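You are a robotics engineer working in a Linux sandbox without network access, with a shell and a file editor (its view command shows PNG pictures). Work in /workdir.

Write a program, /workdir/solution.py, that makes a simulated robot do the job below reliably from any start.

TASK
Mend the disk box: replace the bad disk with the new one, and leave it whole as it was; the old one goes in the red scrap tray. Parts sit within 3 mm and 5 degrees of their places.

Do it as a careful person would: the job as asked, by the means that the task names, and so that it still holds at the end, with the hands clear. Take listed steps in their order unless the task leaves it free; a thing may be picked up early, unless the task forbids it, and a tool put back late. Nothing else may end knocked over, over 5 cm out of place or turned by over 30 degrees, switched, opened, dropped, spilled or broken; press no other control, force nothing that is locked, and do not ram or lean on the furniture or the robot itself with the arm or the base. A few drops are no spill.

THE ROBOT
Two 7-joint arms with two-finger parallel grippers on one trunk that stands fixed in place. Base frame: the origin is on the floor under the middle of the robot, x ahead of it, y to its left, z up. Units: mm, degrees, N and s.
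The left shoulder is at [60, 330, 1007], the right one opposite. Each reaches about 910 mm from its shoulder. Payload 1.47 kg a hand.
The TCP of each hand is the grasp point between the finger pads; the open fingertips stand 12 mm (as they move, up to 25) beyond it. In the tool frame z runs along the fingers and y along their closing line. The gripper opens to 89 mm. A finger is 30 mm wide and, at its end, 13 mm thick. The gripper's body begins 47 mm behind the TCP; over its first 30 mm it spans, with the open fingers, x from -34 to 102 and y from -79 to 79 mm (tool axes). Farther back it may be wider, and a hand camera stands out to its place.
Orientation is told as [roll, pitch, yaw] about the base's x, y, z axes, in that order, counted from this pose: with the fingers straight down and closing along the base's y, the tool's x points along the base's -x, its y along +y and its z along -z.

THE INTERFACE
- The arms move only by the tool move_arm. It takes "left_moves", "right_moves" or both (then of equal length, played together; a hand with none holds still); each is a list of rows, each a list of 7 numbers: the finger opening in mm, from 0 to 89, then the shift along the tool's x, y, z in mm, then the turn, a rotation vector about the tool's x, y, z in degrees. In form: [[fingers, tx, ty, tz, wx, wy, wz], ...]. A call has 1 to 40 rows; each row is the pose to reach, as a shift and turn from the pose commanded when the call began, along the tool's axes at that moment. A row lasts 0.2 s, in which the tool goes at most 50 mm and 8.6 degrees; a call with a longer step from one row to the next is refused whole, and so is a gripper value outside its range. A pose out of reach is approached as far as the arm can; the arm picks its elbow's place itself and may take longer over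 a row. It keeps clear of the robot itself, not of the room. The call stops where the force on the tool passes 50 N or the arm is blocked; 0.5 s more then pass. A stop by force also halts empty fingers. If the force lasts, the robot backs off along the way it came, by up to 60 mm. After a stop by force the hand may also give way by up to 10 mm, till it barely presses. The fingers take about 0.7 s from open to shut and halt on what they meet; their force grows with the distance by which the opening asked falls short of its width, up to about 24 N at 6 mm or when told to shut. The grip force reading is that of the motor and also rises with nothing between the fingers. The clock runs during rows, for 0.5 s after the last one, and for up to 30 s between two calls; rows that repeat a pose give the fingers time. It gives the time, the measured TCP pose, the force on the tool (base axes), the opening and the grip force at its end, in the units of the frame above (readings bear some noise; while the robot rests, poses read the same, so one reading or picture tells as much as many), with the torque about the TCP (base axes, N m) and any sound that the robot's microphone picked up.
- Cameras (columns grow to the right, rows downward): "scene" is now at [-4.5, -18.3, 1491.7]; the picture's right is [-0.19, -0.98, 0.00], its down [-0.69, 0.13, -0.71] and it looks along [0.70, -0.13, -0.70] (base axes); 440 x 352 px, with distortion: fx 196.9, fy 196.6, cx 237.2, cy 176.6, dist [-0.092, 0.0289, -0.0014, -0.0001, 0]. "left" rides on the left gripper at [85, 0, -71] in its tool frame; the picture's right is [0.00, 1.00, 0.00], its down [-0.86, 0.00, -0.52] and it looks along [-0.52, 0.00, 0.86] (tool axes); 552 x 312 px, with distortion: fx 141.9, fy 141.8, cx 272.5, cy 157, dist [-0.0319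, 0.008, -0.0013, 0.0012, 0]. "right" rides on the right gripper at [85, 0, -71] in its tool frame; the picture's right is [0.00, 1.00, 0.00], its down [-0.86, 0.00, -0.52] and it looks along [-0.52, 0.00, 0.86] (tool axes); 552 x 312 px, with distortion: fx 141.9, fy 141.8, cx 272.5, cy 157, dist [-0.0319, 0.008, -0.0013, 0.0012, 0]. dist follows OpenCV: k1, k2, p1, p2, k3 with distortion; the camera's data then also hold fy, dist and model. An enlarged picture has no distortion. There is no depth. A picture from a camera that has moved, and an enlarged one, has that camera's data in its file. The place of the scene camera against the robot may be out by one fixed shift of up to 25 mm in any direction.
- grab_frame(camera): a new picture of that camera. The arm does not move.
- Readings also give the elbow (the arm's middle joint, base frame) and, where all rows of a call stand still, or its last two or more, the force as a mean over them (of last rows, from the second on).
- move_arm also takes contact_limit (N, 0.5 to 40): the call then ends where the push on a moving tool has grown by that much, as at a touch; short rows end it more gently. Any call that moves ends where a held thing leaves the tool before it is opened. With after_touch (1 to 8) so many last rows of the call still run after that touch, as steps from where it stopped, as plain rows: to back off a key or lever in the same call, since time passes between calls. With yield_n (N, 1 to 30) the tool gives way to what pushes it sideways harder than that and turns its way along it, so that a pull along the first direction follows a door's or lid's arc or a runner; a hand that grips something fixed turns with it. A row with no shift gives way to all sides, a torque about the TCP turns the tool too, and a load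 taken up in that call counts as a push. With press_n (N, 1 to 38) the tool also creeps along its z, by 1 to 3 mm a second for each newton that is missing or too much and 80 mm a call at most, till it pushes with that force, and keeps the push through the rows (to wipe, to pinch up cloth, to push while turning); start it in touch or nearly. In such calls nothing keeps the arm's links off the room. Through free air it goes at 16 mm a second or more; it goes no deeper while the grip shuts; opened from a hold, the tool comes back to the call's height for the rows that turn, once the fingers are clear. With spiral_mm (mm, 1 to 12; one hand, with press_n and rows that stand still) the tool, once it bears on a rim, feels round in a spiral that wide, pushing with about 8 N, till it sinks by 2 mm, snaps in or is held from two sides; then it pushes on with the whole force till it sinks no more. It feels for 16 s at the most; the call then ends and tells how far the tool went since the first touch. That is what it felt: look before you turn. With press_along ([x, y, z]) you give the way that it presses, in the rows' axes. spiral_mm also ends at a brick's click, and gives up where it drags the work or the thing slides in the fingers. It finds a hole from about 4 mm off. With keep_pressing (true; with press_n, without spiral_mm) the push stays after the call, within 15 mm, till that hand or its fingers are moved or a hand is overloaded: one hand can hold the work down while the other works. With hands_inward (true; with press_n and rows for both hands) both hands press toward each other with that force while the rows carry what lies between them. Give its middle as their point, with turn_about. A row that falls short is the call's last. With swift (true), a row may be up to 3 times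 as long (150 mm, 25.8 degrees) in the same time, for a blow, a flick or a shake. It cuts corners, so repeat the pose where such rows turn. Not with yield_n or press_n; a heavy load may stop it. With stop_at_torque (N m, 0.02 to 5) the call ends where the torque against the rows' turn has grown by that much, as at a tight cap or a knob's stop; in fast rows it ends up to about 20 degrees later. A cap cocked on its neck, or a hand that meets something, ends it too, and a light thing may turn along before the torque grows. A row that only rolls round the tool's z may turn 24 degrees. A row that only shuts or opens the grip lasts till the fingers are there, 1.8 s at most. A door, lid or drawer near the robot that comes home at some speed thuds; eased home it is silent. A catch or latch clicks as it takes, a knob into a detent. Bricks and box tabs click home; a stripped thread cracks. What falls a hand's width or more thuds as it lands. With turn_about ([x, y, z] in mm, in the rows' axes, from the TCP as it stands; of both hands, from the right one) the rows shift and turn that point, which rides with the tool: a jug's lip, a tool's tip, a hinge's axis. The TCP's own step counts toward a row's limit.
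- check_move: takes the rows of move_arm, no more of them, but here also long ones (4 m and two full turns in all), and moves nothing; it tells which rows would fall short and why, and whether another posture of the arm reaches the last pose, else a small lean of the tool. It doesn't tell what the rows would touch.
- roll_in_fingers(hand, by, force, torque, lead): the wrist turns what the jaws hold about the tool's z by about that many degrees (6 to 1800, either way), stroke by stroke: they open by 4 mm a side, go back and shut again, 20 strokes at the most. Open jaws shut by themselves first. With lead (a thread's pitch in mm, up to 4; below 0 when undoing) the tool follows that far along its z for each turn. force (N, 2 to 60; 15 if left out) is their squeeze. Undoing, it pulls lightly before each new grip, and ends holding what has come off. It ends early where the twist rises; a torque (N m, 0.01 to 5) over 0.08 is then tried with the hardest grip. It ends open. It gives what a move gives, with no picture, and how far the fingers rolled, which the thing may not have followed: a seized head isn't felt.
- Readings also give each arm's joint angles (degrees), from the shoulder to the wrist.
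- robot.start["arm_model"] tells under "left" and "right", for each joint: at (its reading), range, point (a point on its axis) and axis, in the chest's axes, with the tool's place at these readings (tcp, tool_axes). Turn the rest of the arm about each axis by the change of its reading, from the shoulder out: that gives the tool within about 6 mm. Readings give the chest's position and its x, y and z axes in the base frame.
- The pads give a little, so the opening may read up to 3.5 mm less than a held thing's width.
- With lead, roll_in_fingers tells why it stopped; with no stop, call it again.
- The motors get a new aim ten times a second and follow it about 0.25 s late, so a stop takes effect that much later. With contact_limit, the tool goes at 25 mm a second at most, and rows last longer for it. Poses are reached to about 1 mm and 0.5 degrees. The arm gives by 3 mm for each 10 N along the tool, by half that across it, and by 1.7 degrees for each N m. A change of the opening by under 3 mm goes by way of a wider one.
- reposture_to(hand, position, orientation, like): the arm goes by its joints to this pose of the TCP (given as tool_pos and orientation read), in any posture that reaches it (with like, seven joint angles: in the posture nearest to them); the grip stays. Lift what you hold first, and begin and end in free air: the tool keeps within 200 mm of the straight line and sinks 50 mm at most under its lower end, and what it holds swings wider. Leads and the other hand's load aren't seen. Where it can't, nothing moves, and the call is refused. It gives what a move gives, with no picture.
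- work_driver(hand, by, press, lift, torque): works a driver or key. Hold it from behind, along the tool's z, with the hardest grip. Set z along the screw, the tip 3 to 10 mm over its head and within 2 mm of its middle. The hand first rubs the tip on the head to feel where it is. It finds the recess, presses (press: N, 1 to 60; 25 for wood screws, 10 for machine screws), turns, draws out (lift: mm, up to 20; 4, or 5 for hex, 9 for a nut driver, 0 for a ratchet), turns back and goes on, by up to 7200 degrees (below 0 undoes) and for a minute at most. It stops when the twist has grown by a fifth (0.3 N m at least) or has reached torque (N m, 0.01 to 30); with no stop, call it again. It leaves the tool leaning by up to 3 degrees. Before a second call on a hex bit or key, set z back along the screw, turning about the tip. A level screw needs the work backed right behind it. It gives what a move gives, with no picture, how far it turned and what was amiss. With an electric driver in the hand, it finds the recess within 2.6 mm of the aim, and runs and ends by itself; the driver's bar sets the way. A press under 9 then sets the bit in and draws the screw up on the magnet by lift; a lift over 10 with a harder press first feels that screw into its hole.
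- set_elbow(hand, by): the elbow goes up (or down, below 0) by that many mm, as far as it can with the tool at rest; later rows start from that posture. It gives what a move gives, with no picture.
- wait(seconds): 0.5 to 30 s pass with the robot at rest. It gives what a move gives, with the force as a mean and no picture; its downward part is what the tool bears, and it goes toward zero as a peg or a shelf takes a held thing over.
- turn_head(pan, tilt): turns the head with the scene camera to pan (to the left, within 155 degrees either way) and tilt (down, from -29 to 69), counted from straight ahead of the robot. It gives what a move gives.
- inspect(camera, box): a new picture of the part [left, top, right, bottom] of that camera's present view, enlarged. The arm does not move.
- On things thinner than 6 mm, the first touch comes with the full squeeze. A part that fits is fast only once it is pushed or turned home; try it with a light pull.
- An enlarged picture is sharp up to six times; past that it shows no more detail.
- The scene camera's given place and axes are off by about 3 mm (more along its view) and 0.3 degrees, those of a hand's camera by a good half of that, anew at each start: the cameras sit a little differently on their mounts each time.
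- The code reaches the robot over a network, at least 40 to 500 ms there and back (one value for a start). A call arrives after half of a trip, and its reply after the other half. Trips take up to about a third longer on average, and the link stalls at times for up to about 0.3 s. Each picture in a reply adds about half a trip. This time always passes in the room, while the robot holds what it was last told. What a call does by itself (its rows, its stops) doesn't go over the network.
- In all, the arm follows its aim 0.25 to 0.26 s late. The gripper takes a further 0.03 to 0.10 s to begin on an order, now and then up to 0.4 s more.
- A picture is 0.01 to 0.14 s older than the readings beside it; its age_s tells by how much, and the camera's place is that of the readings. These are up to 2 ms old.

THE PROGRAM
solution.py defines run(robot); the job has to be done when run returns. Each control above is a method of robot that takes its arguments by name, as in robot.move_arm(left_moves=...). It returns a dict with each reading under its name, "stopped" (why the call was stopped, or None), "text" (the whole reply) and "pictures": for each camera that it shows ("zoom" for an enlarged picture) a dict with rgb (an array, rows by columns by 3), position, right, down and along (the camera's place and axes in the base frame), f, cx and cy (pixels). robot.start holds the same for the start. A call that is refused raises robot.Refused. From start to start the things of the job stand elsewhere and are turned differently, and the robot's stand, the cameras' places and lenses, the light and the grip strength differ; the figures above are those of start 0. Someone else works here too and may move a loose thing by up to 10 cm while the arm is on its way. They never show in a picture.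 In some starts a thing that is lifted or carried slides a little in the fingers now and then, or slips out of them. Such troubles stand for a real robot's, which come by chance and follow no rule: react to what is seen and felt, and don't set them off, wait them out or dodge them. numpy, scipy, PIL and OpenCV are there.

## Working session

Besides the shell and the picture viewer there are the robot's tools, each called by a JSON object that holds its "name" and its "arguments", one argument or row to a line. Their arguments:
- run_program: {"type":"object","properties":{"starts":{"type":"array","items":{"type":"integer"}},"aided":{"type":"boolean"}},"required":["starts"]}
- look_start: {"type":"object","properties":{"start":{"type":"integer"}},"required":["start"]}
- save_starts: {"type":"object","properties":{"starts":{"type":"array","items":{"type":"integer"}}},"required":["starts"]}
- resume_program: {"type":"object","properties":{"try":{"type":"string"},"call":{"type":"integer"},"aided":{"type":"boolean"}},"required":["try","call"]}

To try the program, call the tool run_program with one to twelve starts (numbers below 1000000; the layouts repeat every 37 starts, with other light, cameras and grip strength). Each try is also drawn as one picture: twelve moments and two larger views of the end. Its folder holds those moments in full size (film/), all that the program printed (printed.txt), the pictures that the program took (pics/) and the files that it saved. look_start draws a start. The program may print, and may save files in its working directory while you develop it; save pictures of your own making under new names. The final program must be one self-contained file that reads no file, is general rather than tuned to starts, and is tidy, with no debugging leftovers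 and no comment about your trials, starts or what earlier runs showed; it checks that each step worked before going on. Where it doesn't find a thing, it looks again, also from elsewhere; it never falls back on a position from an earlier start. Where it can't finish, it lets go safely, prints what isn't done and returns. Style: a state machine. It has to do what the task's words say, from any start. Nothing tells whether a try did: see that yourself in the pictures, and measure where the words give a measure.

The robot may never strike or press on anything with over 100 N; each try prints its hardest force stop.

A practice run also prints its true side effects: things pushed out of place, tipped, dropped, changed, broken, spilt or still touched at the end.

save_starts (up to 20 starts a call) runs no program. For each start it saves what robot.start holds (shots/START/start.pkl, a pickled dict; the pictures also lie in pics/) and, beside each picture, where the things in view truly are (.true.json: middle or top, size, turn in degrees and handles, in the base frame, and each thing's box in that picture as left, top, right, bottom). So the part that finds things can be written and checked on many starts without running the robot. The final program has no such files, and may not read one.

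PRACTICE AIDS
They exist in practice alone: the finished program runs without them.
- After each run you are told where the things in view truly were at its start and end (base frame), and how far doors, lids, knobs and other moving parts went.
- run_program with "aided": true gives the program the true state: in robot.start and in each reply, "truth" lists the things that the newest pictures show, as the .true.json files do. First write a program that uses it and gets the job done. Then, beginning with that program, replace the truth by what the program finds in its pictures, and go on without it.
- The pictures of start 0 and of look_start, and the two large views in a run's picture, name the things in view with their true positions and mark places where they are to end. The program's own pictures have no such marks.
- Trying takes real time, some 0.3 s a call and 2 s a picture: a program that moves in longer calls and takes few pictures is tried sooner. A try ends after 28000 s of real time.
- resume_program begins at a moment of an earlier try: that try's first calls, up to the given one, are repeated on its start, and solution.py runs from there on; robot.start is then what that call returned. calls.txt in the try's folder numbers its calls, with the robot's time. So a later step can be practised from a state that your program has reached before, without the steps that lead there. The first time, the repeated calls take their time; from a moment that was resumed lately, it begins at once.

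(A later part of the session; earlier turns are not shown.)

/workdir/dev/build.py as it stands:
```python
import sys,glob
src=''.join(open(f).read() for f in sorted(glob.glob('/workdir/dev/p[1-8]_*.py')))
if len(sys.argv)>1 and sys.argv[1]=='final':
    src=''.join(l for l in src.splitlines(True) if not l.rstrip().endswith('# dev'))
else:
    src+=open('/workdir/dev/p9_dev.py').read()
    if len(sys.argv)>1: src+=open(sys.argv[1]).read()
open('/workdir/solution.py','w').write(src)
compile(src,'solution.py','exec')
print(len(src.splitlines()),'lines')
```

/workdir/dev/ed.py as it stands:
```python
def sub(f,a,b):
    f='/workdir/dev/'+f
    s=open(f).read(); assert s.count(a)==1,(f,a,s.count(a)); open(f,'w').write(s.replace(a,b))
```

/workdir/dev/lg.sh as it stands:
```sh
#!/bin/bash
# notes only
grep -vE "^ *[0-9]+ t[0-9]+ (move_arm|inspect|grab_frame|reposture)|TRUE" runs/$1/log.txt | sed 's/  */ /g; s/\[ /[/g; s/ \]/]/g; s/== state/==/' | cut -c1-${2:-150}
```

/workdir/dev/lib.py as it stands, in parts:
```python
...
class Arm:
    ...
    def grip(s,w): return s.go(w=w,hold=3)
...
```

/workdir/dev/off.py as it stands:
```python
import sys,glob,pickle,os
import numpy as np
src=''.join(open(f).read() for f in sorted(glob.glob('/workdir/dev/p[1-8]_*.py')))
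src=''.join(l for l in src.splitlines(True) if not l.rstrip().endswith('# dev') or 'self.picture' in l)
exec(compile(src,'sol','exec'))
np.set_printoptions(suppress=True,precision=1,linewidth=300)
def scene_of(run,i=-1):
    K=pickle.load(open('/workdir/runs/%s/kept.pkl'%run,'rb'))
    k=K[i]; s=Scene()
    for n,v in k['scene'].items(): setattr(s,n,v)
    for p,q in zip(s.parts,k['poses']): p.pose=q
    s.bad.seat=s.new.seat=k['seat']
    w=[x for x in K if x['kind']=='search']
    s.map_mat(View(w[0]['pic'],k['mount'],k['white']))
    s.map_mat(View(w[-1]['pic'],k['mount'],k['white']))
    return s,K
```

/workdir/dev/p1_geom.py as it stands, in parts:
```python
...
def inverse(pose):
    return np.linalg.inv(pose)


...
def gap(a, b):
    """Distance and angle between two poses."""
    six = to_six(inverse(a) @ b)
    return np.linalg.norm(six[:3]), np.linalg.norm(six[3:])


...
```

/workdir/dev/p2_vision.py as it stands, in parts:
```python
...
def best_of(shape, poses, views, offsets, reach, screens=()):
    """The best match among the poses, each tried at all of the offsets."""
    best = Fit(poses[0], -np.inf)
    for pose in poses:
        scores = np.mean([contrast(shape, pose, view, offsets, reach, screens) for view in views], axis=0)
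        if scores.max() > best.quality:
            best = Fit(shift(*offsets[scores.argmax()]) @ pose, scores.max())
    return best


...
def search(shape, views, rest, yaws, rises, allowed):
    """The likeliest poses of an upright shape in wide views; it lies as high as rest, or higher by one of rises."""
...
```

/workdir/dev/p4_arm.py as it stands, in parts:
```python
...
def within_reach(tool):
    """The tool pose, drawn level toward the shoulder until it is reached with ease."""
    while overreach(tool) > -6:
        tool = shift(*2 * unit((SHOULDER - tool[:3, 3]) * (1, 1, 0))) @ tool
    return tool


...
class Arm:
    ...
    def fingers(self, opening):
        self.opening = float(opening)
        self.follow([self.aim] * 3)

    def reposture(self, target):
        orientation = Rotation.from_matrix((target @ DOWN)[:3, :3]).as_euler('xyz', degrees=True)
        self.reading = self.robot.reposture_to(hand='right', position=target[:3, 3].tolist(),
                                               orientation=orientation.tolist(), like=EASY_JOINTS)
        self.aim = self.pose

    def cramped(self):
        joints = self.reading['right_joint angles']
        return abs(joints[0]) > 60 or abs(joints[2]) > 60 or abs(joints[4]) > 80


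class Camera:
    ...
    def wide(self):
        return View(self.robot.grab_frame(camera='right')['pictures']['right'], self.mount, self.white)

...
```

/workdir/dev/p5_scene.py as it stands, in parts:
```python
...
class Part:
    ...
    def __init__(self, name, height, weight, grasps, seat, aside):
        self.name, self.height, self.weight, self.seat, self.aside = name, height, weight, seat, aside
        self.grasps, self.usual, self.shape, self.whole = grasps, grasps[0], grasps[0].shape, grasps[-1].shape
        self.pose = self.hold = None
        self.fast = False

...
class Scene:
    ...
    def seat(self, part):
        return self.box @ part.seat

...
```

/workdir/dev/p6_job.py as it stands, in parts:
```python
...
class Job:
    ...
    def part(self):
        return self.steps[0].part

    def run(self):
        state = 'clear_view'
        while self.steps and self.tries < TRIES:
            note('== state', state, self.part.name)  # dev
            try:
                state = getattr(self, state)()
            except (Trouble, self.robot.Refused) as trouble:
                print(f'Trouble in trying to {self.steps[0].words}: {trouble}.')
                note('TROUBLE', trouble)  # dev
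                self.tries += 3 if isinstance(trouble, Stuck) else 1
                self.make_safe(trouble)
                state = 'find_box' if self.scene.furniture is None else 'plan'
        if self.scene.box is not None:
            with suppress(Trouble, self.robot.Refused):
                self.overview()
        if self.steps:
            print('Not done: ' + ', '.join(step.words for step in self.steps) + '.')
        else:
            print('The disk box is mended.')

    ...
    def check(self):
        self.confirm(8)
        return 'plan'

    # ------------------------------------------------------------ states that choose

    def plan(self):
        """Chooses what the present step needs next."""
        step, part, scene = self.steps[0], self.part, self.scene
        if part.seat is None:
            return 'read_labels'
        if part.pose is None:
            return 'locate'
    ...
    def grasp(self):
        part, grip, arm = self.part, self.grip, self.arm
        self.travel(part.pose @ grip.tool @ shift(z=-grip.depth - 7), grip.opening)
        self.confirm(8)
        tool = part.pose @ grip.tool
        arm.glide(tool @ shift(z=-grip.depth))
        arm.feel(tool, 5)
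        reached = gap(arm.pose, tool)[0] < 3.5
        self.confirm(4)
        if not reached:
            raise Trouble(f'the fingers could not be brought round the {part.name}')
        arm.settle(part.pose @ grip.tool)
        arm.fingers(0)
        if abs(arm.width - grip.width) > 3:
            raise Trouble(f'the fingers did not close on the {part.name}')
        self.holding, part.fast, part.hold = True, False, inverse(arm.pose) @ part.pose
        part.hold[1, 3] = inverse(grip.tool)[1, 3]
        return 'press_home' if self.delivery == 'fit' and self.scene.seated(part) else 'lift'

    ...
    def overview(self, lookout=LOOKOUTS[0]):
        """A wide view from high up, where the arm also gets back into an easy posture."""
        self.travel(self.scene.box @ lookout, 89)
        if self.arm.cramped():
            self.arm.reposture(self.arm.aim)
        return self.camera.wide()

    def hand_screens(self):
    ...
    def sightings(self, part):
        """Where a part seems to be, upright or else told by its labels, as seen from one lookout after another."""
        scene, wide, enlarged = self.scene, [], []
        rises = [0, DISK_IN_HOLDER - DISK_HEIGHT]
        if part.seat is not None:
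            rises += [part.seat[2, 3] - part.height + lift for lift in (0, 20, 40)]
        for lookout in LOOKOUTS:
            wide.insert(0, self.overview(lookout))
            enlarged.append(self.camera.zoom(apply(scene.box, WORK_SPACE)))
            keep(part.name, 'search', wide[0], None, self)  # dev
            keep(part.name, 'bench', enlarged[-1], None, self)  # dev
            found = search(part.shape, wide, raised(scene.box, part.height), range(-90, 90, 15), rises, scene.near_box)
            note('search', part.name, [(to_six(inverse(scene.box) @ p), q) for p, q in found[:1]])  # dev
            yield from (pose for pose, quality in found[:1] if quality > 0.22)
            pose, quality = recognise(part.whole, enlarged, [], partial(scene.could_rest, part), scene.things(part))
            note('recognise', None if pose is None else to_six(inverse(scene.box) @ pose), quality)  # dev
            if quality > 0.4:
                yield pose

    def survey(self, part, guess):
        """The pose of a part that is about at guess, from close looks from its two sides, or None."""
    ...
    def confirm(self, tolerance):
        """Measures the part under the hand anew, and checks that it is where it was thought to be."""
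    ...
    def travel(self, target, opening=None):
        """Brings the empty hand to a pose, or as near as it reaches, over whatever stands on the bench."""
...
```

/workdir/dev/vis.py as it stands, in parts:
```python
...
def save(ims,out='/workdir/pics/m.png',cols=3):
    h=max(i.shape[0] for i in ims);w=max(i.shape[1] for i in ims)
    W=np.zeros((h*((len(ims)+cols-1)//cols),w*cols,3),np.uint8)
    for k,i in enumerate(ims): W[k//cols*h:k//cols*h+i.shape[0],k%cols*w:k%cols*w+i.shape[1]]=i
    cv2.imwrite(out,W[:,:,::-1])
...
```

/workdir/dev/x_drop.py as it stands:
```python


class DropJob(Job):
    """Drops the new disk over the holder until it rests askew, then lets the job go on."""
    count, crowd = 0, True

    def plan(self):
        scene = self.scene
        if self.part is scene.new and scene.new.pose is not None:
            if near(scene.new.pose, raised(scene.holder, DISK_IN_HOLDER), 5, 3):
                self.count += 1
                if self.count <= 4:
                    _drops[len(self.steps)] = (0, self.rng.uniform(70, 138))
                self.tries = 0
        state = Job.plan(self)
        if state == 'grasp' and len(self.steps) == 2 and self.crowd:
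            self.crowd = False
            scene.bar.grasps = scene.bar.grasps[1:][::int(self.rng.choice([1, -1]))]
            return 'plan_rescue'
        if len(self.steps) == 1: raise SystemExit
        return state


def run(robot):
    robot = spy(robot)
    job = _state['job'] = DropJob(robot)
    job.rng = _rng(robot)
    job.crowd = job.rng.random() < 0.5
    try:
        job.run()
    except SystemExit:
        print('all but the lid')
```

View /tmp/m.png

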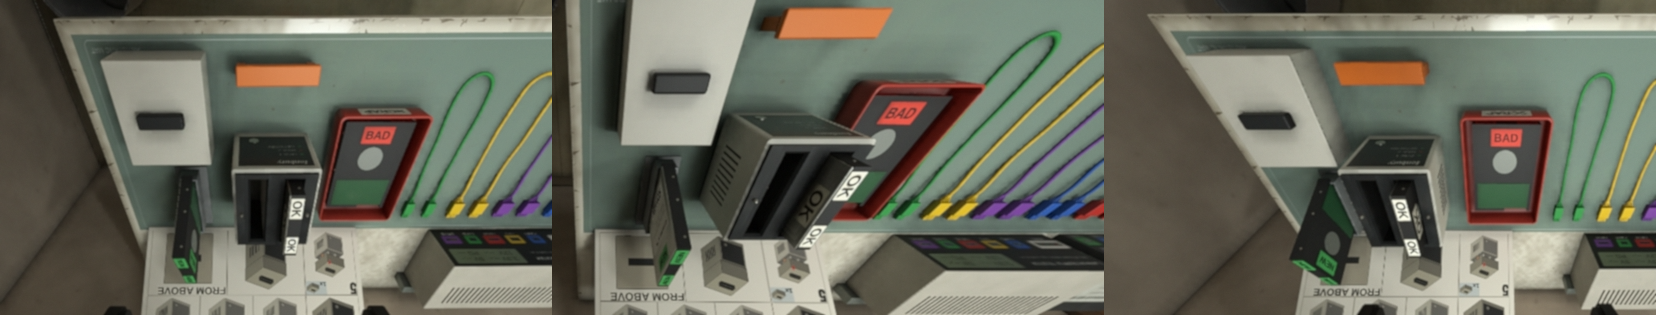

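```bash
cd /workdir; python3 - <<'E'
import re,glob
# joint ranges in plain runs
import numpy as np
for run in sorted(glob.glob('runs/02[01]_*'))[:24:3]:
    J=[]
    for l in open(run+'/log.txt'):
        m=re.search(r' j\[([^\]]*)\]',l)
        if m and 'move_arm' in l: J.append([int(x) for x in m.group(1).split(',')])
    J=np.array(J[2:])
    print(run, J.min(0), J.max(0))
E
grep -B3 -A3 REFUSED runs/024_start301/log.txt | cut -c1-200; dev/lg.sh 024_start270 140 | tail -32
```

```text
runs/020_start112 [ -74   -1   -9   36 -102   35 -176] [ 26  60 101 115   6  89  32]
runs/021_start222 [ -74  -12   -7   20  -57   37 -175] [ 18  67  79 123   6 100 -59]
runs/021_start225 [ -78  -35  -98   62  -44   35 -176] [128  39 117 123   4  85 -61]
    == state plan new disk
    == state locate new disk
109 t228 move_arm n10  [534.2, -270.4, 1149.4] [-0.3, -15.3, 0.2] F[-0.1, 0.5, 0.4] w88.9 j[-106, 21, 127, 102, -22, 76, -156] 
    REFUSED reposture_to it found no way there; nothing moved
    TROUBLE it found no way there; nothing moved
    == state plan new disk
    == state locate new disk
 track box False [-0.4 -0.5 0. 0. 0. -0.1] 0.93
 search new disk (([40.9 -132.3 159.4 0. 0. 0.], 0.35))
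 survey new disk [51.4 -134.9 151.8 -0.5 -0.1 0.1] 0.83
 surveyed [51.4 -134.9 151.8 -0.5 -0.1 0.1]
 == plan new disk
 room 31.49 goal [0. -24. 159.4 0. 0. 0.]
 == grasp new disk
 measure new disk [50.1 -134.9 153. -0.3 0.4 0.] 0.94 [51.8 -134.9 151.8 0. 0. 0.] 0.94
 measure new disk [51. -134.9 151.9 -0.1 0.1 0.] 0.94 [51.3 -134.9 151.8 0. 0. 0.] 0.94
 == lift new disk
 level 148.50 130.23
 FORCED DROP new disk [-0.4 -0. 119.2]
 TROUBLE the part slipped out of the fingers
 == plan new disk
 == locate new disk
 track box False [-0.4 -0.5 0. 0. 0. -0.1] 0.92
 search new disk (([-104.3 -216. 179.4 0. 0. -41.], 0.24))
 survey new disk [-73. -299.8 10.2 85.6 -31.5 -31.9] 0.79
 survey new disk [-72.8 -299.6 10. 86. -31.2 -32.] 0.77
 surveyed [-72.8 -299.6 10. 86. -31.3 -32.]
 == plan new disk
 room -34.31 goal [0. -24. 159.4 0. 0. 0.]
 == plan_rescue new disk
 TROUBLE there is no room on the mat for the new disk
 == plan new disk
 room -34.31 goal [0. -24. 159.4 0. 0. 0.]
 == plan_rescue new disk
 TROUBLE there is no room on the mat for the new disk
 == plan new disk
 room -34.31 goal [0. -24. 159.4 0. 0. 0.]
 == plan_rescue new disk
 TROUBLE there is no room on the mat for the new disk
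```

```bash
cd /workdir/dev; mkdir -p old4; cp p*.py old4/; python3 - <<'E'
from ed import sub
f='p6_job.py'
sub(f,"state = 'find_box' if self.scene.furniture is None else 'plan'","state = 'find_box' if self.scene.furniture is None else 'unwind'")
sub(f,"""        self.confirm(8)
        return 'plan'

    # ------------------------------------------------------------ states that choose
""","""        self.confirm(8)
        return 'plan' if self.grip is self.part.usual else 'unwind'

    def unwind(self):
        \"\"\"Gets the arm out of a cramped posture that a trouble or an unusual grasp has left it in.\"\"\"
        if self.arm.cramped():
            self.overview()
        return 'plan'

    # ------------------------------------------------------------ states that choose
""")
sub(f,"""        self.travel(self.scene.box @ lookout, 89)
        if self.arm.cramped():
            self.arm.reposture(self.arm.aim)
        return self.camera.wide()
""","""        arm, target = self.arm, within_reach(self.scene.box @ lookout)
        try:
            self.travel(target, 89)
        except Trouble:
            if not arm.cramped() or gap(arm.pose, target)[0] > 100:
                self.withdraw()
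                raise
        for _ in range(3):
            if arm.cramped():
                with suppress(self.robot.Refused):
                    arm.reposture(target)
        return self.camera.wide()
""")
E
grep -n "def travel" -A14 p6_job.py | head -20; grep -A12 "REFUSED" ../runs/024_start301/log.txt | cut -c1-170 | head -20
```

```text
457:    def travel(self, target, opening=None):
458-        """Brings the empty hand to a pose, or as near as it reaches, over whatever stands on the bench."""
459-        arm, scene = self.arm, self.scene
460-        hang = max(tool[2, 3] - heights(hands([tool], 40)).min() for tool in (arm.aim, target))
461-        height = max(heights(scene.things()).max() + 18, scene.box[2, 3] + 207) + hang
462-        far = np.linalg.norm((target - arm.aim)[:2, 3]) > 30 or gap(arm.aim, target)[1] > 15
463-        if far and arm.aim[2, 3] < height - 8:
464-            arm.glide(within_reach(raised(arm.aim, height - arm.aim[2, 3])))
465-        arm.opening = float(opening or arm.opening)
466-        if far and target[2, 3] < height - 8:
467-            arm.glide(within_reach(raised(target, height - target[2, 3])), 220)
468-        arm.glide(within_reach(target), 220)
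469-
470-    def lifted(self, pose, lift):
471-        """The part's pose at a lift over another. A far lid leans toward the robot as it rises, to stay in reach."""
    REFUSED reposture_to it found no way there; nothing moved
    TROUBLE it found no way there; nothing moved
    == state plan new disk
    == state locate new disk
110 t229 move_arm n3  [534.4, -270.4, 1149.1] [-0.1, -14.7, 0.2] F[0.0, 0.1, -1.1] w88.9 j[-105, 20, 126, 102, -22, 77, -156] 
111 t233 reposture_to n0  [534.7, -270.2, 1149.8] [0.1, -14.8, 0.0] F[0.5, -0.4, 0.5] w88.9 j[10, -10, -1, 102, -2, 73, -171] 
112 t0 grab_frame
113 t0 inspect
    track box False [-0.2 -0.3  0.   0.   0.  -0.1] 0.96
114 t234 move_arm n3  [535.0, -269.3, 1149.4] [-0.1, -15.2, 0.0] F[0.9, 0.1, -0.7] w88.9 j[10, -11, -1, 103, -2, 72, -171] 
115 t0 grab_frame
116 t0 inspect
    search new disk (([-52.7 185.1 147.    0.    0.   28. ], 0.21))
```

```bash
cd /workdir/dev; python3 - <<'E'
from ed import sub
f='p6_job.py'
sub(f,"""                self.withdraw()
                raise
""","""                raise
""")
sub(f,"""            if quality > 0.4:
                yield pose

""","""            if quality > 0.3:
                yield pose
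        if part.taken_from is not None:
            yield from (part.taken_from, scene.seat(part))

""")
sub(f,'''        """Where a part seems to be, upright or else told by its labels, as seen from one lookout after another."""''',
'''        """Where a part seems to be from one lookout after another, upright or else told by its labels.

        Last come the places where it may have fallen out of the fingers.
        """''')
sub(f,"""        part.hold[1, 3] = inverse(grip.tool)[1, 3]
""","""        part.hold[1, 3], part.taken_from = inverse(grip.tool)[1, 3], part.pose
""")
f='p5_scene.py'
sub(f,"""        self.pose = self.hold = None
        self.fast""","""        self.pose = self.hold = self.taken_from = None
        self.fast""")
sub('p2_vision.py',"reach, screens)\n\n\n\ndef label_poses","reach, screens)\n\n\ndef label_poses")
E
python3 build.py x_drop.py
```

```text
1547 lines
```

{"name": "run_program", "arguments": {
  "starts": [303,304,305,306,307,333,334,335,336,337,338,339],
  "aided": true
}}

```text
start 303: the program ran to its end; ended at 669 s after 335 calls; force stops 0; side effects: none; picture: runs/025_start303/film.png
truly, at the start (base frame, mm): new disk middle [725.0, -315.0, 818.0], turned -90.0 degrees; disk box lid middle [675.0, -180.0, 897.0], turned -90.0 degrees; scrap tray top [665.0, -22.0, 744.0], turned -90.0 degrees; green lead middle [625.0, 108.0, 743.0]
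truly, at the end (base frame, mm): good disk middle [675.0, -156.0, 826.0], turned -90.0 degrees; new disk middle [675.0, -204.0, 826.0], turned -90.0 degrees; orange clamp bar middle [675.0, -180.0, 889.0], turned -90.0 degrees; disk box lid middle [569.0, -330.0, 778.0], turned -90.0 degrees; bad disk middle [664.0, -22.0, 754.0], turned 8.0 degrees; scrap tray top [665.0, -22.0, 744.0], turned -90.0 degrees; disk box middle [675.0, -180.0, 806.0], turned -90.0 degrees; leaflet middle [891.0, -211.0, 873.0], turned -89.0 degrees; red scrap tray middle [665.0, -22.0, 760.0], turned -90.0 degrees; green plug middle [748.0, 88.0, 747.0], turned -90.0 degrees; green lead middle [625.0, 108.0, 743.0]; green plug middle [748.0, 128.0, 747.0], turned -90.0 degrees; yellow plug middle [748.0, 178.0, 747.0], turned -90.0 degrees; yellow lead middle [625.0, 200.0, 743.0]
Trouble in trying to fit the new disk: the part slipped out of the fingers.
Trouble in trying to fit the new disk: the part slipped out of the fingers.
Trouble in trying to fit the new disk: the part slipped out of the fingers.
Trouble in trying to fit the new disk: the new disk has slid down in the fingers.
Trouble in trying to fit the new disk: the new disk has slid down in the fingers.
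Trouble in trying to fit the new disk: the part slipped out of the fingers.
Trouble in trying to put the clamp bar back: there is no room on the mat for the clamp bar.
all but the lid

start 304: the program ran to its end; ended at 516 s after 259 calls; force stops 0; side effects: none; picture: runs/025_start304/film.png
truly, at the start (base frame, mm): new disk middle [725.0, -315.0, 818.0], turned -90.0 degrees; disk box lid middle [675.0, -180.0, 897.0], turned -90.0 degrees; scrap tray top [665.0, -22.0, 744.0], turned -90.0 degrees; green lead middle [625.0, 108.0, 743.0]
truly, at the end (base frame, mm): good disk middle [675.0, -156.0, 826.0], turned -90.0 degrees; new disk middle [675.0, -204.0, 826.0], turned -90.0 degrees; orange clamp bar middle [675.0, -180.0, 889.0], turned -90.0 degrees; disk box lid middle [570.0, -331.0, 778.0], turned -90.0 degrees; bad disk middle [669.0, -22.0, 754.0], turned 3.0 degrees; scrap tray top [665.0, -22.0, 744.0], turned -90.0 degrees; disk box middle [675.0, -180.0, 806.0], turned -90.0 degrees; leaflet middle [891.0, -209.0, 873.0], turned -91.0 degrees; red scrap tray middle [665.0, -22.0, 760.0], turned -90.0 degrees; green plug middle [748.0, 88.0, 747.0], turned -90.0 degrees; green lead middle [625.0, 108.0, 743.0]; green plug middle [748.0, 128.0, 747.0], turned -90.0 degrees; yellow plug middle [748.0, 178.0, 747.0], turned -90.0 degrees; yellow lead middle [625.0, 200.0, 743.0]
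Trouble in trying to fit the new disk: the part slipped out of the fingers.
Trouble in trying to fit the new disk: the part slipped out of the fingers.
Trouble in trying to fit the new disk: the part slipped out of the fingers.
Trouble in trying to fit the new disk: the new disk has slid down in the fingers.
all but the lid

start 305: the program ran to its end; ended at 447 s after 204 calls; force stops 0; side effects: none; picture: runs/025_start305/film.png
truly, at the start (base frame, mm): new disk middle [725.0, -365.0, 818.0], turned -90.0 degrees; disk box lid middle [675.0, -230.0, 897.0], turned -90.0 degrees; scrap tray top [665.0, -72.0, 744.0], turned -90.0 degrees; disk box middle [675.0, -230.0, 806.0], turned -90.0 degrees
truly, at the end (base frame, mm): good disk middle [675.0, -206.0, 826.0], turned -90.0 degrees; new disk middle [704.0, -366.0, 821.0], turned -90.0 degrees; orange clamp bar middle [526.0, -229.0, 764.0], turned -90.0 degrees; disk box lid middle [566.0, -381.0, 778.0], turned -90.0 degrees; bad disk middle [662.0, -71.0, 754.0], turned 6.0 degrees; scrap tray top [665.0, -72.0, 744.0], turned -90.0 degrees; disk box middle [675.0, -230.0, 806.0], turned -90.0 degrees
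Trouble in trying to fit the new disk: the part slipped out of the fingers.
Trouble in trying to fit the new disk: the part slipped out of the fingers.
Trouble in trying to fit the new disk: the new disk lies where the fingers cannot take it.
Trouble in trying to fit the new disk: the new disk lies where the fingers cannot take it.
Trouble in trying to fit the new disk: the new disk lies where the fingers cannot take it.
Not done: fit the new disk, put the clamp bar back, put the lid back.

start 306: the program ran to its end; ended at 589 s after 249 calls; force stops 0; side effects: none; picture: runs/025_start306/film.png
truly, at the start (base frame, mm): new disk middle [725.0, -415.0, 818.0], turned -90.0 degrees; disk box lid middle [675.0, -280.0, 897.0], turned -90.0 degrees; scrap tray top [665.0, -122.0, 744.0], turned -90.0 degrees; green lead middle [625.0, 8.0, 743.0]; yellow lead middle [625.0, 100.0, 743.0]; red scrap tray middle [665.0, -122.0, 760.0], turned -90.0 degrees; disk box middle [675.0, -280.0, 806.0], turned -90.0 degrees; purple lead middle [625.0, 194.0, 743.0]; green plug middle [747.0, -12.0, 747.0], turned -90.0 degrees; green plug middle [747.0, 28.0, 747.0], turned -90.0 degrees
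truly, at the end (base frame, mm): good disk middle [675.0, -256.0, 826.0], turned -90.0 degrees; new disk middle [732.0, -497.0, 769.0], turned 90.0 degrees; orange clamp bar middle [526.0, -279.0, 764.0], turned -90.0 degrees; disk box lid middle [569.0, -430.0, 778.0], turned -90.0 degrees; bad disk middle [663.0, -121.0, 754.0], turned 6.0 degrees; scrap tray top [666.0, -122.0, 744.0], turned -90.0 degrees; disk box middle [675.0, -280.0, 806.0], turned -90.0 degrees
Trouble in trying to fit the new disk: the part slipped out of the fingers.
Trouble in trying to fit the new disk: the arm fell short of its aim.
Trouble in trying to fit the new disk: the arm fell short of its aim.
Trouble in trying to fit the new disk: the arm fell short of its aim.
Trouble in trying to fit the new disk: the arm fell short of its aim.
Trouble in trying to fit the new disk: the arm fell short of its aim.
Trouble in trying to fit the new disk: the arm fell short of its aim.
Trouble in trying to fit the new disk: the arm fell short of its aim.
Trouble in trying to fit the new disk: the arm fell short of its aim.
Not done: fit the new disk, put the clamp bar back, put the lid back.

start 307: the program ran to its end; ended at 412 s after 197 calls; force stops 0; side effects: none; picture: runs/025_start307/film.png
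truly, at the start (base frame, mm): new disk middle [725.0, -365.0, 818.0], turned -90.0 degrees; disk box lid middle [675.0, -230.0, 897.0], turned -90.0 degrees; scrap tray top [665.0, -72.0, 744.0], turned -90.0 degrees; green lead middle [625.0, 58.0, 743.0]; yellow lead middle [625.0, 150.0, 743.0]
truly, at the end (base frame, mm): good disk middle [675.0, -206.0, 826.0], turned -90.0 degrees; new disk middle [722.0, -459.0, 752.0], turned 90.0 degrees; orange clamp bar middle [524.0, -231.0, 764.0], turned -90.0 degrees; disk box lid middle [570.0, -381.0, 778.0], turned -90.0 degrees; bad disk middle [667.0, -72.0, 754.0], turned 8.0 degrees; scrap tray top [665.0, -72.0, 744.0], turned -90.0 degrees; disk box middle [675.0, -230.0, 806.0], turned -90.0 degrees
Trouble in trying to fit the new disk: the part slipped out of the fingers.
Trouble in trying to fit the new disk: the part slipped out of the fingers.
Trouble in trying to fit the new disk: the part slipped out of the fingers.
Trouble in trying to fit the new disk: there is no room on the mat for the new disk.
Trouble in trying to fit the new disk: there is no room on the mat for the new disk.
Trouble in trying to fit the new disk: there is no room on the mat for the new disk.
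Not done: fit the new disk, put the clamp bar back, put the lid back.

start 333: the program ran to its end; ended at 491 s after 222 calls; force stops 0; side effects: none; picture: runs/025_start333/film.png
truly, at the start (base frame, mm): new disk middle [725.0, -315.0, 818.0], turned -90.0 degrees; disk box lid middle [675.0, -180.0, 897.0], turned -90.0 degrees; scrap tray top [665.0, -22.0, 744.0], turned -90.0 degrees; green lead middle [625.0, 108.0, 743.0]; red scrap tray middle [665.0, -22.0, 760.0], turned -90.0 degrees; yellow lead middle [625.0, 200.0, 743.0]; green plug middle [747.0, 88.0, 747.0], turned -90.0 degrees; disk box middle [675.0, -180.0, 806.0], turned -90.0 degrees; green plug middle [747.0, 128.0, 747.0], turned -90.0 degrees; yellow plug middle [747.0, 178.0, 747.0], turned -90.0 degrees; purple lead middle [624.0, 294.0, 743.0]
truly, at the end (base frame, mm): good disk middle [675.0, -156.0, 826.0], turned -90.0 degrees; new disk middle [675.0, -204.0, 826.0], turned -90.0 degrees; orange clamp bar middle [675.0, -180.0, 889.0], turned -90.0 degrees; disk box lid middle [569.0, -331.0, 778.0], turned -90.0 degrees; bad disk middle [669.0, -20.0, 754.0], turned 9.0 degrees; scrap tray top [665.0, -22.0, 744.0], turned -90.0 degrees; disk box middle [675.0, -180.0, 806.0], turned -90.0 degrees; leaflet middle [890.0, -220.0, 873.0], turned -90.0 degrees; red scrap tray middle [665.0, -22.0, 760.0], turned -90.0 degrees; green plug middle [747.0, 88.0, 747.0], turned -90.0 degrees; green lead middle [625.0, 108.0, 743.0]; green plug middle [747.0, 128.0, 747.0], turned -90.0 degrees; yellow plug middle [747.0, 178.0, 747.0], turned -90.0 degrees; yellow lead middle [625.0, 200.0, 743.0]
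Trouble in trying to fit the new disk: the part slipped out of the fingers.
all but the lid

start 334: the program ran to its end; ended at 516 s after 257 calls; force stops 0; side effects: none; picture: runs/025_start334/film.png
truly, at the start (base frame, mm): new disk middle [775.0, -365.0, 818.0], turned -90.0 degrees; disk box lid middle [725.0, -230.0, 897.0], turned -90.0 degrees; scrap tray top [715.0, -72.0, 744.0], turned -90.0 degrees
truly, at the end (base frame, mm): good disk middle [725.0, -206.0, 826.0], turned -90.0 degrees; new disk middle [725.0, -254.0, 826.0], turned -90.0 degrees; orange clamp bar middle [725.0, -230.0, 889.0], turned -90.0 degrees; disk box lid middle [621.0, -380.0, 778.0], turned -90.0 degrees; bad disk middle [714.0, -72.0, 754.0], turned 8.0 degrees; scrap tray top [715.0, -72.0, 744.0], turned -90.0 degrees; disk box middle [725.0, -230.0, 806.0], turned -90.0 degrees; leaflet middle [946.0, -270.0, 873.0], turned -90.0 degrees; red scrap tray middle [715.0, -72.0, 760.0], turned -90.0 degrees; green plug middle [797.0, 38.0, 747.0], turned -90.0 degrees; green lead middle [675.0, 58.0, 743.0]; green plug middle [798.0, 77.0, 747.0], turned -90.0 degrees; yellow plug middle [798.0, 128.0, 747.0], turned -90.0 degrees; yellow lead middle [675.0, 150.0, 743.0]
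Trouble in trying to fit the new disk: the part slipped out of the fingers.
Trouble in trying to fit the new disk: the part slipped out of the fingers.
Trouble in trying to fit the new disk: the part slipped out of the fingers.
Trouble in trying to fit the new disk: the part slipped out of the fingers.
all but the lid

start 335: the program ran to its end; ended at 539 s after 210 calls; force stops 0; side effects: none; picture: runs/025_start335/film.png
truly, at the start (base frame, mm): new disk middle [725.0, -365.0, 818.0], turned -90.0 degrees; disk box lid middle [675.0, -230.0, 897.0], turned -90.0 degrees; scrap tray top [665.0, -72.0, 744.0], turned -90.0 degrees; disk box middle [675.0, -230.0, 806.0], turned -90.0 degrees
truly, at the end (base frame, mm): good disk middle [675.0, -206.0, 825.0], turned -90.0 degrees; new disk middle [814.0, -303.0, 789.0], turned 3.0 degrees; orange clamp bar middle [525.0, -229.0, 764.0], turned -90.0 degrees; disk box lid middle [568.0, -379.0, 778.0], turned -90.0 degrees; bad disk middle [665.0, -71.0, 754.0], turned 6.0 degrees; scrap tray top [665.0, -72.0, 744.0], turned -90.0 degrees; disk box middle [675.0, -230.0, 806.0], turned -90.0 degrees
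Trouble in trying to fit the new disk: the part slipped out of the fingers.
Trouble in trying to fit the new disk: the part slipped out of the fingers.
Trouble in trying to fit the new disk: the new disk lies where the fingers cannot take it.
Trouble in trying to fit the new disk: the new disk lies where the fingers cannot take it.
Trouble in trying to fit the new disk: the new disk lies where the fingers cannot take it.
Not done: fit the new disk, put the clamp bar back, put the lid back.

start 336: the program ran to its end; ended at 403 s after 171 calls; force stops 0; side effects: none; picture: runs/025_start336/film.png
truly, at the start (base frame, mm): new disk middle [725.0, -315.0, 818.0], turned -90.0 degrees; disk box lid middle [675.0, -180.0, 897.0], turned -90.0 degrees; scrap tray top [665.0, -22.0, 744.0], turned -90.0 degrees; green lead middle [625.0, 108.0, 743.0]; yellow lead middle [625.0, 200.0, 743.0]; red scrap tray middle [665.0, -22.0, 760.0], turned -90.0 degrees; disk box middle [675.0, -180.0, 806.0], turned -90.0 degrees
truly, at the end (base frame, mm): good disk middle [675.0, -156.0, 826.0], turned -90.0 degrees; new disk middle [731.0, -412.0, 752.0], turned 90.0 degrees; orange clamp bar middle [526.0, -181.0, 764.0], turned -90.0 degrees; disk box lid middle [570.0, -331.0, 778.0], turned -90.0 degrees; bad disk middle [663.0, -20.0, 754.0], turned 4.0 degrees; scrap tray top [665.0, -22.0, 744.0], turned -90.0 degrees; disk box middle [675.0, -180.0, 806.0], turned -90.0 degrees
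Trouble in trying to fit the new disk: the part slipped out of the fingers.
Trouble in trying to fit the new disk: the part slipped out of the fingers.
Trouble in trying to fit the new disk: there is no room on the mat for the new disk.
Trouble in trying to fit the new disk: there is no room on the mat for the new disk.
Trouble in trying to fit the new disk: there is no room on the mat for the new disk.
Not done: fit the new disk, put the clamp bar back, put the lid back.

start 337: the program ran to its end; ended at 438 s after 219 calls; force stops 0; side effects: none; picture: runs/025_start337/film.png
truly, at the start (base frame, mm): new disk middle [725.0, -315.0, 818.0], turned -90.0 degrees; disk box lid middle [675.0, -180.0, 897.0], turned -90.0 degrees; scrap tray top [665.0, -22.0, 744.0], turned -90.0 degrees; disk box middle [675.0, -180.0, 806.0], turned -90.0 degrees
truly, at the end (base frame, mm): good disk middle [675.0, -156.0, 826.0], turned -90.0 degrees; new disk middle [737.0, -315.0, 818.0], turned -90.0 degrees; orange clamp bar middle [525.0, -181.0, 764.0], turned -90.0 degrees; disk box lid middle [570.0, -330.0, 778.0], turned -90.0 degrees; bad disk middle [660.0, -20.0, 754.0], turned 5.0 degrees; scrap tray top [665.0, -22.0, 744.0], turned -90.0 degrees; disk box middle [675.0, -180.0, 806.0], turned -90.0 degrees
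Trouble in trying to fit the new disk: the part slipped out of the fingers.
Trouble in trying to fit the new disk: the new disk lies where the fingers cannot take it.
Trouble in trying to fit the new disk: the new disk lies where the fingers cannot take it.
Trouble in trying to fit the new disk: the new disk has slid down in the fingers.
Trouble in trying to fit the new disk: the new disk lies where the fingers cannot take it.
Not done: fit the new disk, put the clamp bar back, put the lid back.

start 338: the program ran to its end; ended at 598 s after 343 calls; force stops 0; side effects: none; picture: runs/025_start338/film.png
truly, at the start (base frame, mm): new disk middle [725.0, -365.0, 818.0], turned -90.0 degrees; disk box lid middle [675.0, -230.0, 897.0], turned -90.0 degrees; scrap tray top [665.0, -72.0, 744.0], turned -90.0 degrees; green lead middle [625.0, 58.0, 743.0]; red scrap tray middle [665.0, -72.0, 760.0], turned -90.0 degrees; yellow lead middle [625.0, 150.0, 743.0]; disk box middle [675.0, -230.0, 806.0], turned -90.0 degrees; purple lead middle [625.0, 244.0, 743.0]; green plug middle [747.0, 38.0, 747.0], turned -90.0 degrees; green plug middle [748.0, 78.0, 747.0], turned -90.0 degrees; yellow plug middle [748.0, 128.0, 747.0], turned -90.0 degrees
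truly, at the end (base frame, mm): good disk middle [675.0, -206.0, 826.0], turned -90.0 degrees; new disk middle [675.0, -254.0, 826.0], turned -90.0 degrees; orange clamp bar middle [569.0, -230.0, 764.0], turned -90.0 degrees; disk box lid middle [571.0, -380.0, 778.0], turned -90.0 degrees; bad disk middle [664.0, -70.0, 754.0], turned 5.0 degrees; scrap tray top [665.0, -72.0, 744.0], turned -90.0 degrees; disk box middle [675.0, -230.0, 806.0], turned -90.0 degrees
Trouble in trying to fit the new disk: the part slipped out of the fingers.
Trouble in trying to fit the new disk: the part slipped out of the fingers.
Trouble in trying to put the clamp bar back: the part slipped out of the fingers.
Trouble in trying to put the clamp bar back: the clamp bar was not found.
Trouble in trying to put the clamp bar back: the clamp bar was not found.
Trouble in trying to put the clamp bar back: the clamp bar was not found.
Not done: put the clamp bar back, put the lid back.

start 339: the program ran to its end; ended at 481 s after 267 calls; force stops 0; side effects: none; picture: runs/025_start339/film.png
truly, at the start (base frame, mm): new disk middle [725.0, -315.0, 818.0], turned -90.0 degrees; disk box lid middle [675.0, -180.0, 897.0], turned -90.0 degrees; scrap tray top [665.0, -22.0, 744.0], turned -90.0 degrees
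truly, at the end (base frame, mm): good disk middle [675.0, -156.0, 826.0], turned -90.0 degrees; new disk middle [675.0, -204.0, 826.0], turned -90.0 degrees; orange clamp bar middle [675.0, -180.0, 889.0], turned -90.0 degrees; disk box lid middle [569.0, -330.0, 778.0], turned -90.0 degrees; bad disk middle [663.0, -21.0, 754.0], turned 6.0 degrees; scrap tray top [665.0, -22.0, 744.0], turned -90.0 degrees; disk box middle [675.0, -180.0, 806.0], turned -90.0 degrees; leaflet middle [898.0, -180.0, 873.0], turned -91.0 degrees; red scrap tray middle [665.0, -22.0, 760.0], turned -90.0 degrees; green plug middle [748.0, 88.0, 747.0], turned -90.0 degrees; green lead middle [625.0, 108.0, 743.0]; green plug middle [748.0, 128.0, 747.0], turned -90.0 degrees; yellow plug middle [748.0, 178.0, 747.0], turned -90.0 degrees; yellow lead middle [625.0, 200.0, 743.0]
Trouble in trying to fit the new disk: the part slipped out of the fingers.
Trouble in trying to fit the new disk: the part slipped out of the fingers.
Trouble in trying to fit the new disk: the part slipped out of the fingers.
Trouble in trying to fit the new disk: the part slipped out of the fingers.
Trouble in trying to put the clamp bar back: there is no room on the mat for the clamp bar.
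all but the lid
```

```bash
cd /workdir; for s in 305 337; do echo ==== $s; dev/lg.sh 025_start$s 140 | grep -v check_move | tail -34 | grep -vE "track box|== plan new"; done; echo ==== 338;  dev/lg.sh 025_start338 140 | tail -42 | head -28
```

```text
==== 305
 survey new disk [-36.3 -135.1 111.9 -0.3 -64.7 0.1] 0.78
 survey new disk [-36.6 -134.7 112.1 -0.4 -64.7 0.2] 0.81
 surveyed [-36.6 -134.7 112.1 -0.4 -64.7 0.2]
 room -50.50 goal [-0. -24. 159.4 0. 0. -0.]
 == plan_rescue new disk
 rescue 2 41
 TROUBLE the new disk lies where the fingers cannot take it
 == unwind new disk
 == locate new disk
 search new disk (([-57.2 -126.5 147. 0. 0. -15.], 0.22))
 survey new disk [-36.4 -135. 111.8 -0.4 -64.7 0.1] 0.78
 survey new disk [-36.5 -134.7 112. -0.3 -64.7 0.2] 0.80
 surveyed [-36.5 -134.7 112. -0.3 -64.7 0.1]
 room -50.59 goal [-0. -24. 159.4 0. 0. -0.]
 == plan_rescue new disk
 rescue 2 41
 TROUBLE the new disk lies where the fingers cannot take it
 == unwind new disk
 == locate new disk
 search new disk (([-57.5 -126.2 147. 0. 0. -15.], 0.22))
 survey new disk [-36.2 -135. 111.8 -0.3 -64.7 0.1] 0.77
 survey new disk [-36.3 -134.8 111.7 -0.3 -64.7 0.1] 0.78
 surveyed [-36.3 -134.8 111.7 -0.3 -64.7 0.1]
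 room -50.91 goal [-0. -24. 159.4 0. 0. -0.]
 == plan_rescue new disk
 rescue 2 41
 TROUBLE the new disk lies where the fingers cannot take it
==== 337
 search new disk (([-80.5 175.8 179.4 0. 0. -0.], 0.19))
 recognise [46.6 -113.8 181.5 92.6 2.5 150.5] 0.41
 survey new disk [131.3 -134.3 103.2 -0.9 69. 0.] 0.70
 survey new disk [131. -134.1 104.4 -0.7 69.1 0.2] 0.68
 surveyed [131. -134.1 104.4 -0.6 69.1 0.2]
 room -55.28 goal [-0. -24. 159.4 0. 0. -0.]
 == plan_rescue new disk
 rescue 2 26
 grip [-31.7 0. -40.7 103.2 -0. -147.4] goal [30. -225. 147. 0. 0. -0.]
 == grasp new disk
 measure edge-on new disk [130.6 -133.1 104.5 -0.6 68.9 0.5] 0.74
 measure edge-on new disk [130.5 -133.6 104.6 -0.5 68.7 0.7] 0.80
 == lift new disk
 level 84.63 66.79
 hold new disk [1.4 -0.1 11.7 -0.2 -0.1 -0.3] 0.70 0.40
 TROUBLE the new disk has slid down in the fingers
 hold new disk [1.3 -0.2 11.9 -0.4 -0.1 -0.4] 0.73 0.73
 lower stop 2.45 2.30
 lower stop 2.35 2.70
 == unwind new disk
 == locate new disk
 search new disk (([-64.6 187.5 159.4 0. 0. 4.], 0.20))
 recognise [14.5 -92.2 171. 167.7 -24.1 -38.9] 0.52
 survey new disk [130.7 -134.7 102.7 1.3 69.8 0.6] 0.56
 survey new disk [130.8 -134.6 104.7 -0.4 69. -0.] 0.70
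 surveyed [130.8 -134.6 104.7 -0.4 69. -0.]
 room -55.70 goal [-0. -24. 159.4 0. 0. -0.]
 == plan_rescue new disk
 rescue 2 26
 TROUBLE the new disk lies where the fingers cannot take it
==== 338
 recognise None 0.00
 search clamp bar (([-111.5 -1.9 47.6 0. 0. -0.], 0.26))
 survey clamp bar None 0.00
 recognise None 0.00
 search clamp bar (([-112.6 0.6 47.6 0. 0. -0.], 0.24))
 survey clamp bar None 0.00
 recognise None 0.00
 survey clamp bar [-149.4 -0. 47.6 0. 0. -0.] 0.00
 survey clamp bar [0. 0. 172.8 0. 0. -0.] 0.00
 TROUBLE the clamp bar was not found
 == unwind clamp bar
 == plan clamp bar
 == locate clamp bar
 track box False [-0.6 -0.1 0. 0. 0. -0.1] 0.97
 search clamp bar (([-116.2 -1.7 47.6 0. 0. -2.], 0.26))
 survey clamp bar None 0.00
 recognise None 0.00
 search clamp bar (([-111.5 -0.2 47.6 0. 0. -0.], 0.26))
 survey clamp bar None 0.00
 recognise None 0.00
 search clamp bar (([-113. 0.9 47.6 0. 0. 2.], 0.24))
 survey clamp bar None 0.00
 recognise None 0.00
 survey clamp bar [-149.4 -0. 47.6 0. 0. -0.] 0.00
 survey clamp bar [0. 0. 172.8 0. 0. -0.] 0.00
 TROUBLE the clamp bar was not found
 == unwind clamp bar
 == plan clamp bar
```

```bash
cd /workdir; dev/lg.sh 025_start306 140 | grep -v check_move | grep -A26 "FORCED DROP" | grep -vE "track box|== plan new"; grep -m3 -B2 "fell short" runs/025_start306/log.txt | cut -c1-330
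```

```text
 FORCED DROP new disk [0.1 -0.6 107.]
 TROUBLE the part slipped out of the fingers
 == unwind new disk
 == locate new disk
 search new disk (([-52.5 184.8 147. 0. 0. 28.], 0.23))
 survey new disk [-47.3 200.8 138.4 -145. -87.1 48.5] 0.28
 recognise [55.9 -285.9 8.1 107.8 0.1 0.5] 0.62
 TROUBLE the arm fell short of its aim
 == unwind new disk
 == locate new disk
 search new disk (([-57.6 193.3 152. 0. 0. 6.], 0.22))
 survey new disk [-49.6 204.3 141.5 -147.7 -81.7 51.4] 0.30
 recognise [54.8 -285.7 8.8 107.9 0.3 0.4] 0.60
 TROUBLE the arm fell short of its aim
 == unwind new disk
 == locate new disk
 search new disk (([-54.9 197.3 147. 0. 0. 6.], 0.23))
 survey new disk [-26.7 212.2 142.7 -72. 65.7 -78.4] 0.26
 recognise [56.4 -286.6 7.3 107.7 0.1 0.5] 0.61
 TROUBLE the arm fell short of its aim
 == unwind new disk
    recognise [  55.9 -285.9    8.1  107.8    0.1    0.5] 0.62
123 t289 move_arm n23  [754.4, -550.9, 970.3] [0.1, -14.9, 0.0] F[0.4, -0.1, 0.4] w88.5 j[-48, 75, 99, 51, -85, 91, -175] right hand out of reach, approached as far as the arm can: row 20 (row 20: joint 7 at its end (1 is at the sho
    TROUBLE the arm fell short of its aim
--
    recognise [  54.8 -285.7    8.8  107.9    0.3    0.4] 0.60
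140 t333 move_arm n23  [753.0, -555.7, 968.6] [0.3, -15.0, 0.0] F[0.3, 1.7, 1.0] w88.5 j[-48, 78, 103, 51, -90, 93, -175] right hand out of reach, approached as far as the arm can: row 20 (row 20: joint 7 at its end (1 is at the sho
    TROUBLE the arm fell short of its aim
--
    recognise [  56.4 -286.6    7.3  107.7    0.1    0.5] 0.61
157 t373 move_arm n24  [753.6, -554.3, 969.4] [0.1, -15.1, 0.0] F[0.6, 0.8, 0.3] w88.5 j[-48, 77, 102, 51, -89, 92, -175] right hand out of reach, approached as far as the arm can: row 21 (row 21: joint 7 at its end (1 is at the sho
    TROUBLE the arm fell short of its aim
```

```bash
cd /workdir/dev; grep -E "TRUE orange|left the tool" ../runs/025_start338/log.txt | tail -5 | cut -c1-220; python3 - <<'E'
from off import *
from PIL import Image
s,K=scene_of('025_start338')
b=[k for k in K if k['kind'] in('bench','survey') and k['name']=='clamp bar']
ims=[Image.fromarray(np.asarray(k['pic']['rgb']).astype(np.uint8)) for k in b[:3]]
W=sum(i.size[0] for i in ims); H=max(i.size[1] for i in ims)
m=Image.new('RGB',(W,H)); x=0
for i in ims: m.paste(i,(x,0)); x+=i.size[0]
m.save('/tmp/m.png')
E
```

```text
        TRUE orange clamp bar [525.0, -230.0, 784.0] yaw -90.0 tilt 0
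        TRUE orange clamp bar [526.0, -230.0, 764.0] yaw -90.0 tilt 0
        TRUE orange clamp bar [527.0, -231.0, 778.0] yaw -90.0 tilt 0
216 t413 move_arm n17  [527.2, -229.0, 888.6] [0.0, 0.0, -90.1] F[0.7, 0.1, -0.1] w0.1 j[-60, 29, 79, 120, -34, 58, -52] stopped in row 10 (right hand): the held thing left the tool; the commanded pose is now the measure
        TRUE orange clamp bar [569.0, -230.0, 764.0] yaw -90.0 tilt 180
```

View /tmp/m.png

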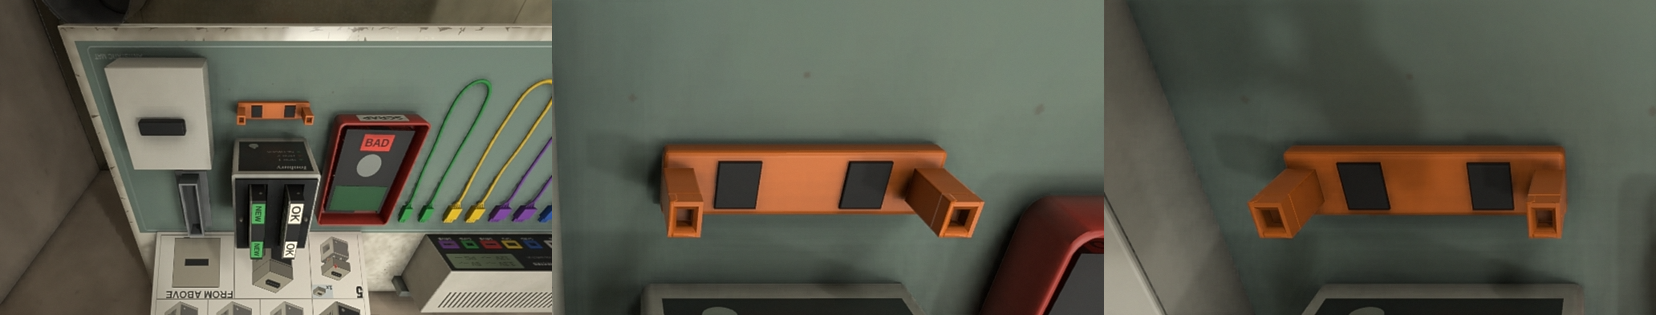

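```bash
cd /workdir/dev; cat t13.py; cat p1_geom.py; grep check_move -A0 ../runs/025_start305/log.txt | wc -l; grep check_move ../runs/025_start337/log.txt | wc -l
```

```text
from off import *
import time
for run in ('023_start259','021_start223','023_start232'):
  s,K=scene_of(run)
  part=s.new
  s.lid.pose=s.box@shift(-105,-150,LID_HEIGHT); s.bar.pose=s.box@shift(-150,0,BAR_HEIGHT); s.bad.pose=None
  w=[x for x in K if x['kind']=='search'][0]; s.map_mat(View(w['pic'],w['mount'],K[-1]['white']))
  places=[p for yaw in (0,20,-20) for p in islice(s.free_places(part,yaw),6)]
  print(run,s.box[:2,3],[tuple(int(v) for v in to_six(inverse(s.box)@q)[[0,1,5]]) for q in places])
  for c,t in (((15,91),-47),((38,78),-69),((85,91),49),((62,78),69),((80,93),35),((66,92),20)):
    t0=time.time()
    part.pose=s.box@shift(c[0],-135,c[1])@turn(Y,t)@shift(z=73.5)
    gs=[g for g in part.grasps if s.takes(part,part.pose,g)]
    gs.sort(key=lambda grasp: -min(tilt(part.pose @ grasp.tool), tilt(grasp.tool)) // 15)
    ok=[]
    for g,q in product(gs,places):
        if s.takes(part,q,g):
            foot=s.passage(part,g,part.pose,q)
            way=[p@g.tool for p in (part.pose,part.over(part.pose,foot),part.over(q,foot),q)]
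            if max(map(overreach,way))<-3: ok.append((to_six(g.tool@DOWN).round().astype(int).tolist(),tuple(int(v) for v in to_six(inverse(s.box)@q)[[0,1,5]])))
    print('  tilt',t,len(gs),len(ok),ok[:2],'%.0fs'%(time.time()-t0))
"""Mend the disk box: take off lid and clamp bar, scrap the bad disk, fit the new one, close up.

The right arm does the work. Its hand camera finds each part by fitting a model of the part's edges to
the pictures. Units are mm, degrees and N; a pose is a 4 x 4 matrix, in the base frame unless named otherwise.
"""
from collections import namedtuple
from contextlib import suppress
from functools import partial
from itertools import islice, product

import cv2
import numpy as np
from scipy.optimize import least_squares
from scipy.spatial.transform import Rotation

X, Y, Z = np.eye(3)


# ---------------------------------------------------------------- poses

def shift(x=0.0, y=0.0, z=0.0):
    pose = np.eye(4)
    pose[:3, 3] = x, y, z
    return pose


def turn(axis, degrees=1.0):
    pose = np.eye(4)
    pose[:3, :3] = Rotation.from_rotvec(np.asarray(axis, float) * degrees, degrees=True).as_matrix()
    return pose


def from_six(six):
    return shift(*six[:3]) @ turn(six[3:])


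def to_six(pose):
    return np.r_[pose[:3, 3], Rotation.from_matrix(pose[:3, :3]).as_rotvec(degrees=True)]


def inverse(pose):
    return np.linalg.inv(pose)


def apply(pose, points):
    return np.asarray(points, float) @ pose[:3, :3].T + pose[:3, 3]


def blend(start, end, part):
    """The pose that lies the given part of the way from start to end."""
    return start @ from_six(part * to_six(inverse(start) @ end))


def gap(a, b):
    """Distance and angle between two poses."""
    six = to_six(inverse(a) @ b)
    return np.linalg.norm(six[:3]), np.linalg.norm(six[3:])


def near(a, b, distance, angle):
    return bool(np.all(np.less(gap(a, b), (distance, angle))))


def heading(pose):
    """The turn of a pose about the vertical, told by its y axis."""
    return np.degrees(np.arctan2(-pose[0, 1], pose[1, 1]))


def tilt(pose):
    return np.degrees(np.arccos(np.clip(pose[2, 2], -1, 1)))


def level(pose):
    return shift(*pose[:3, 3]) @ turn(Z, heading(pose))


def spun(pose, yaw):
    """The pose turned about the vertical through its origin."""
    return shift(*pose[:3, 3]) @ turn(Z, yaw) @ shift(*-pose[:3, 3]) @ pose


def raised(pose, height):
    return shift(z=height) @ pose


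def wrap(degrees, period=360.0):
    return (degrees + period / 2) % period - period / 2


def unit(vectors):
    return vectors / np.maximum(np.linalg.norm(vectors, axis=-1, keepdims=True), 1e-9)


DOWN = turn(Y, 180)


def tool_pose(position, yaw=0.0, lean=0.0):
    """A tool pose with the fingers down, turned by yaw and leaning them away from the camera's side."""
    return shift(*position) @ turn(Z, yaw) @ turn(Y, -lean) @ DOWN


0
4
```

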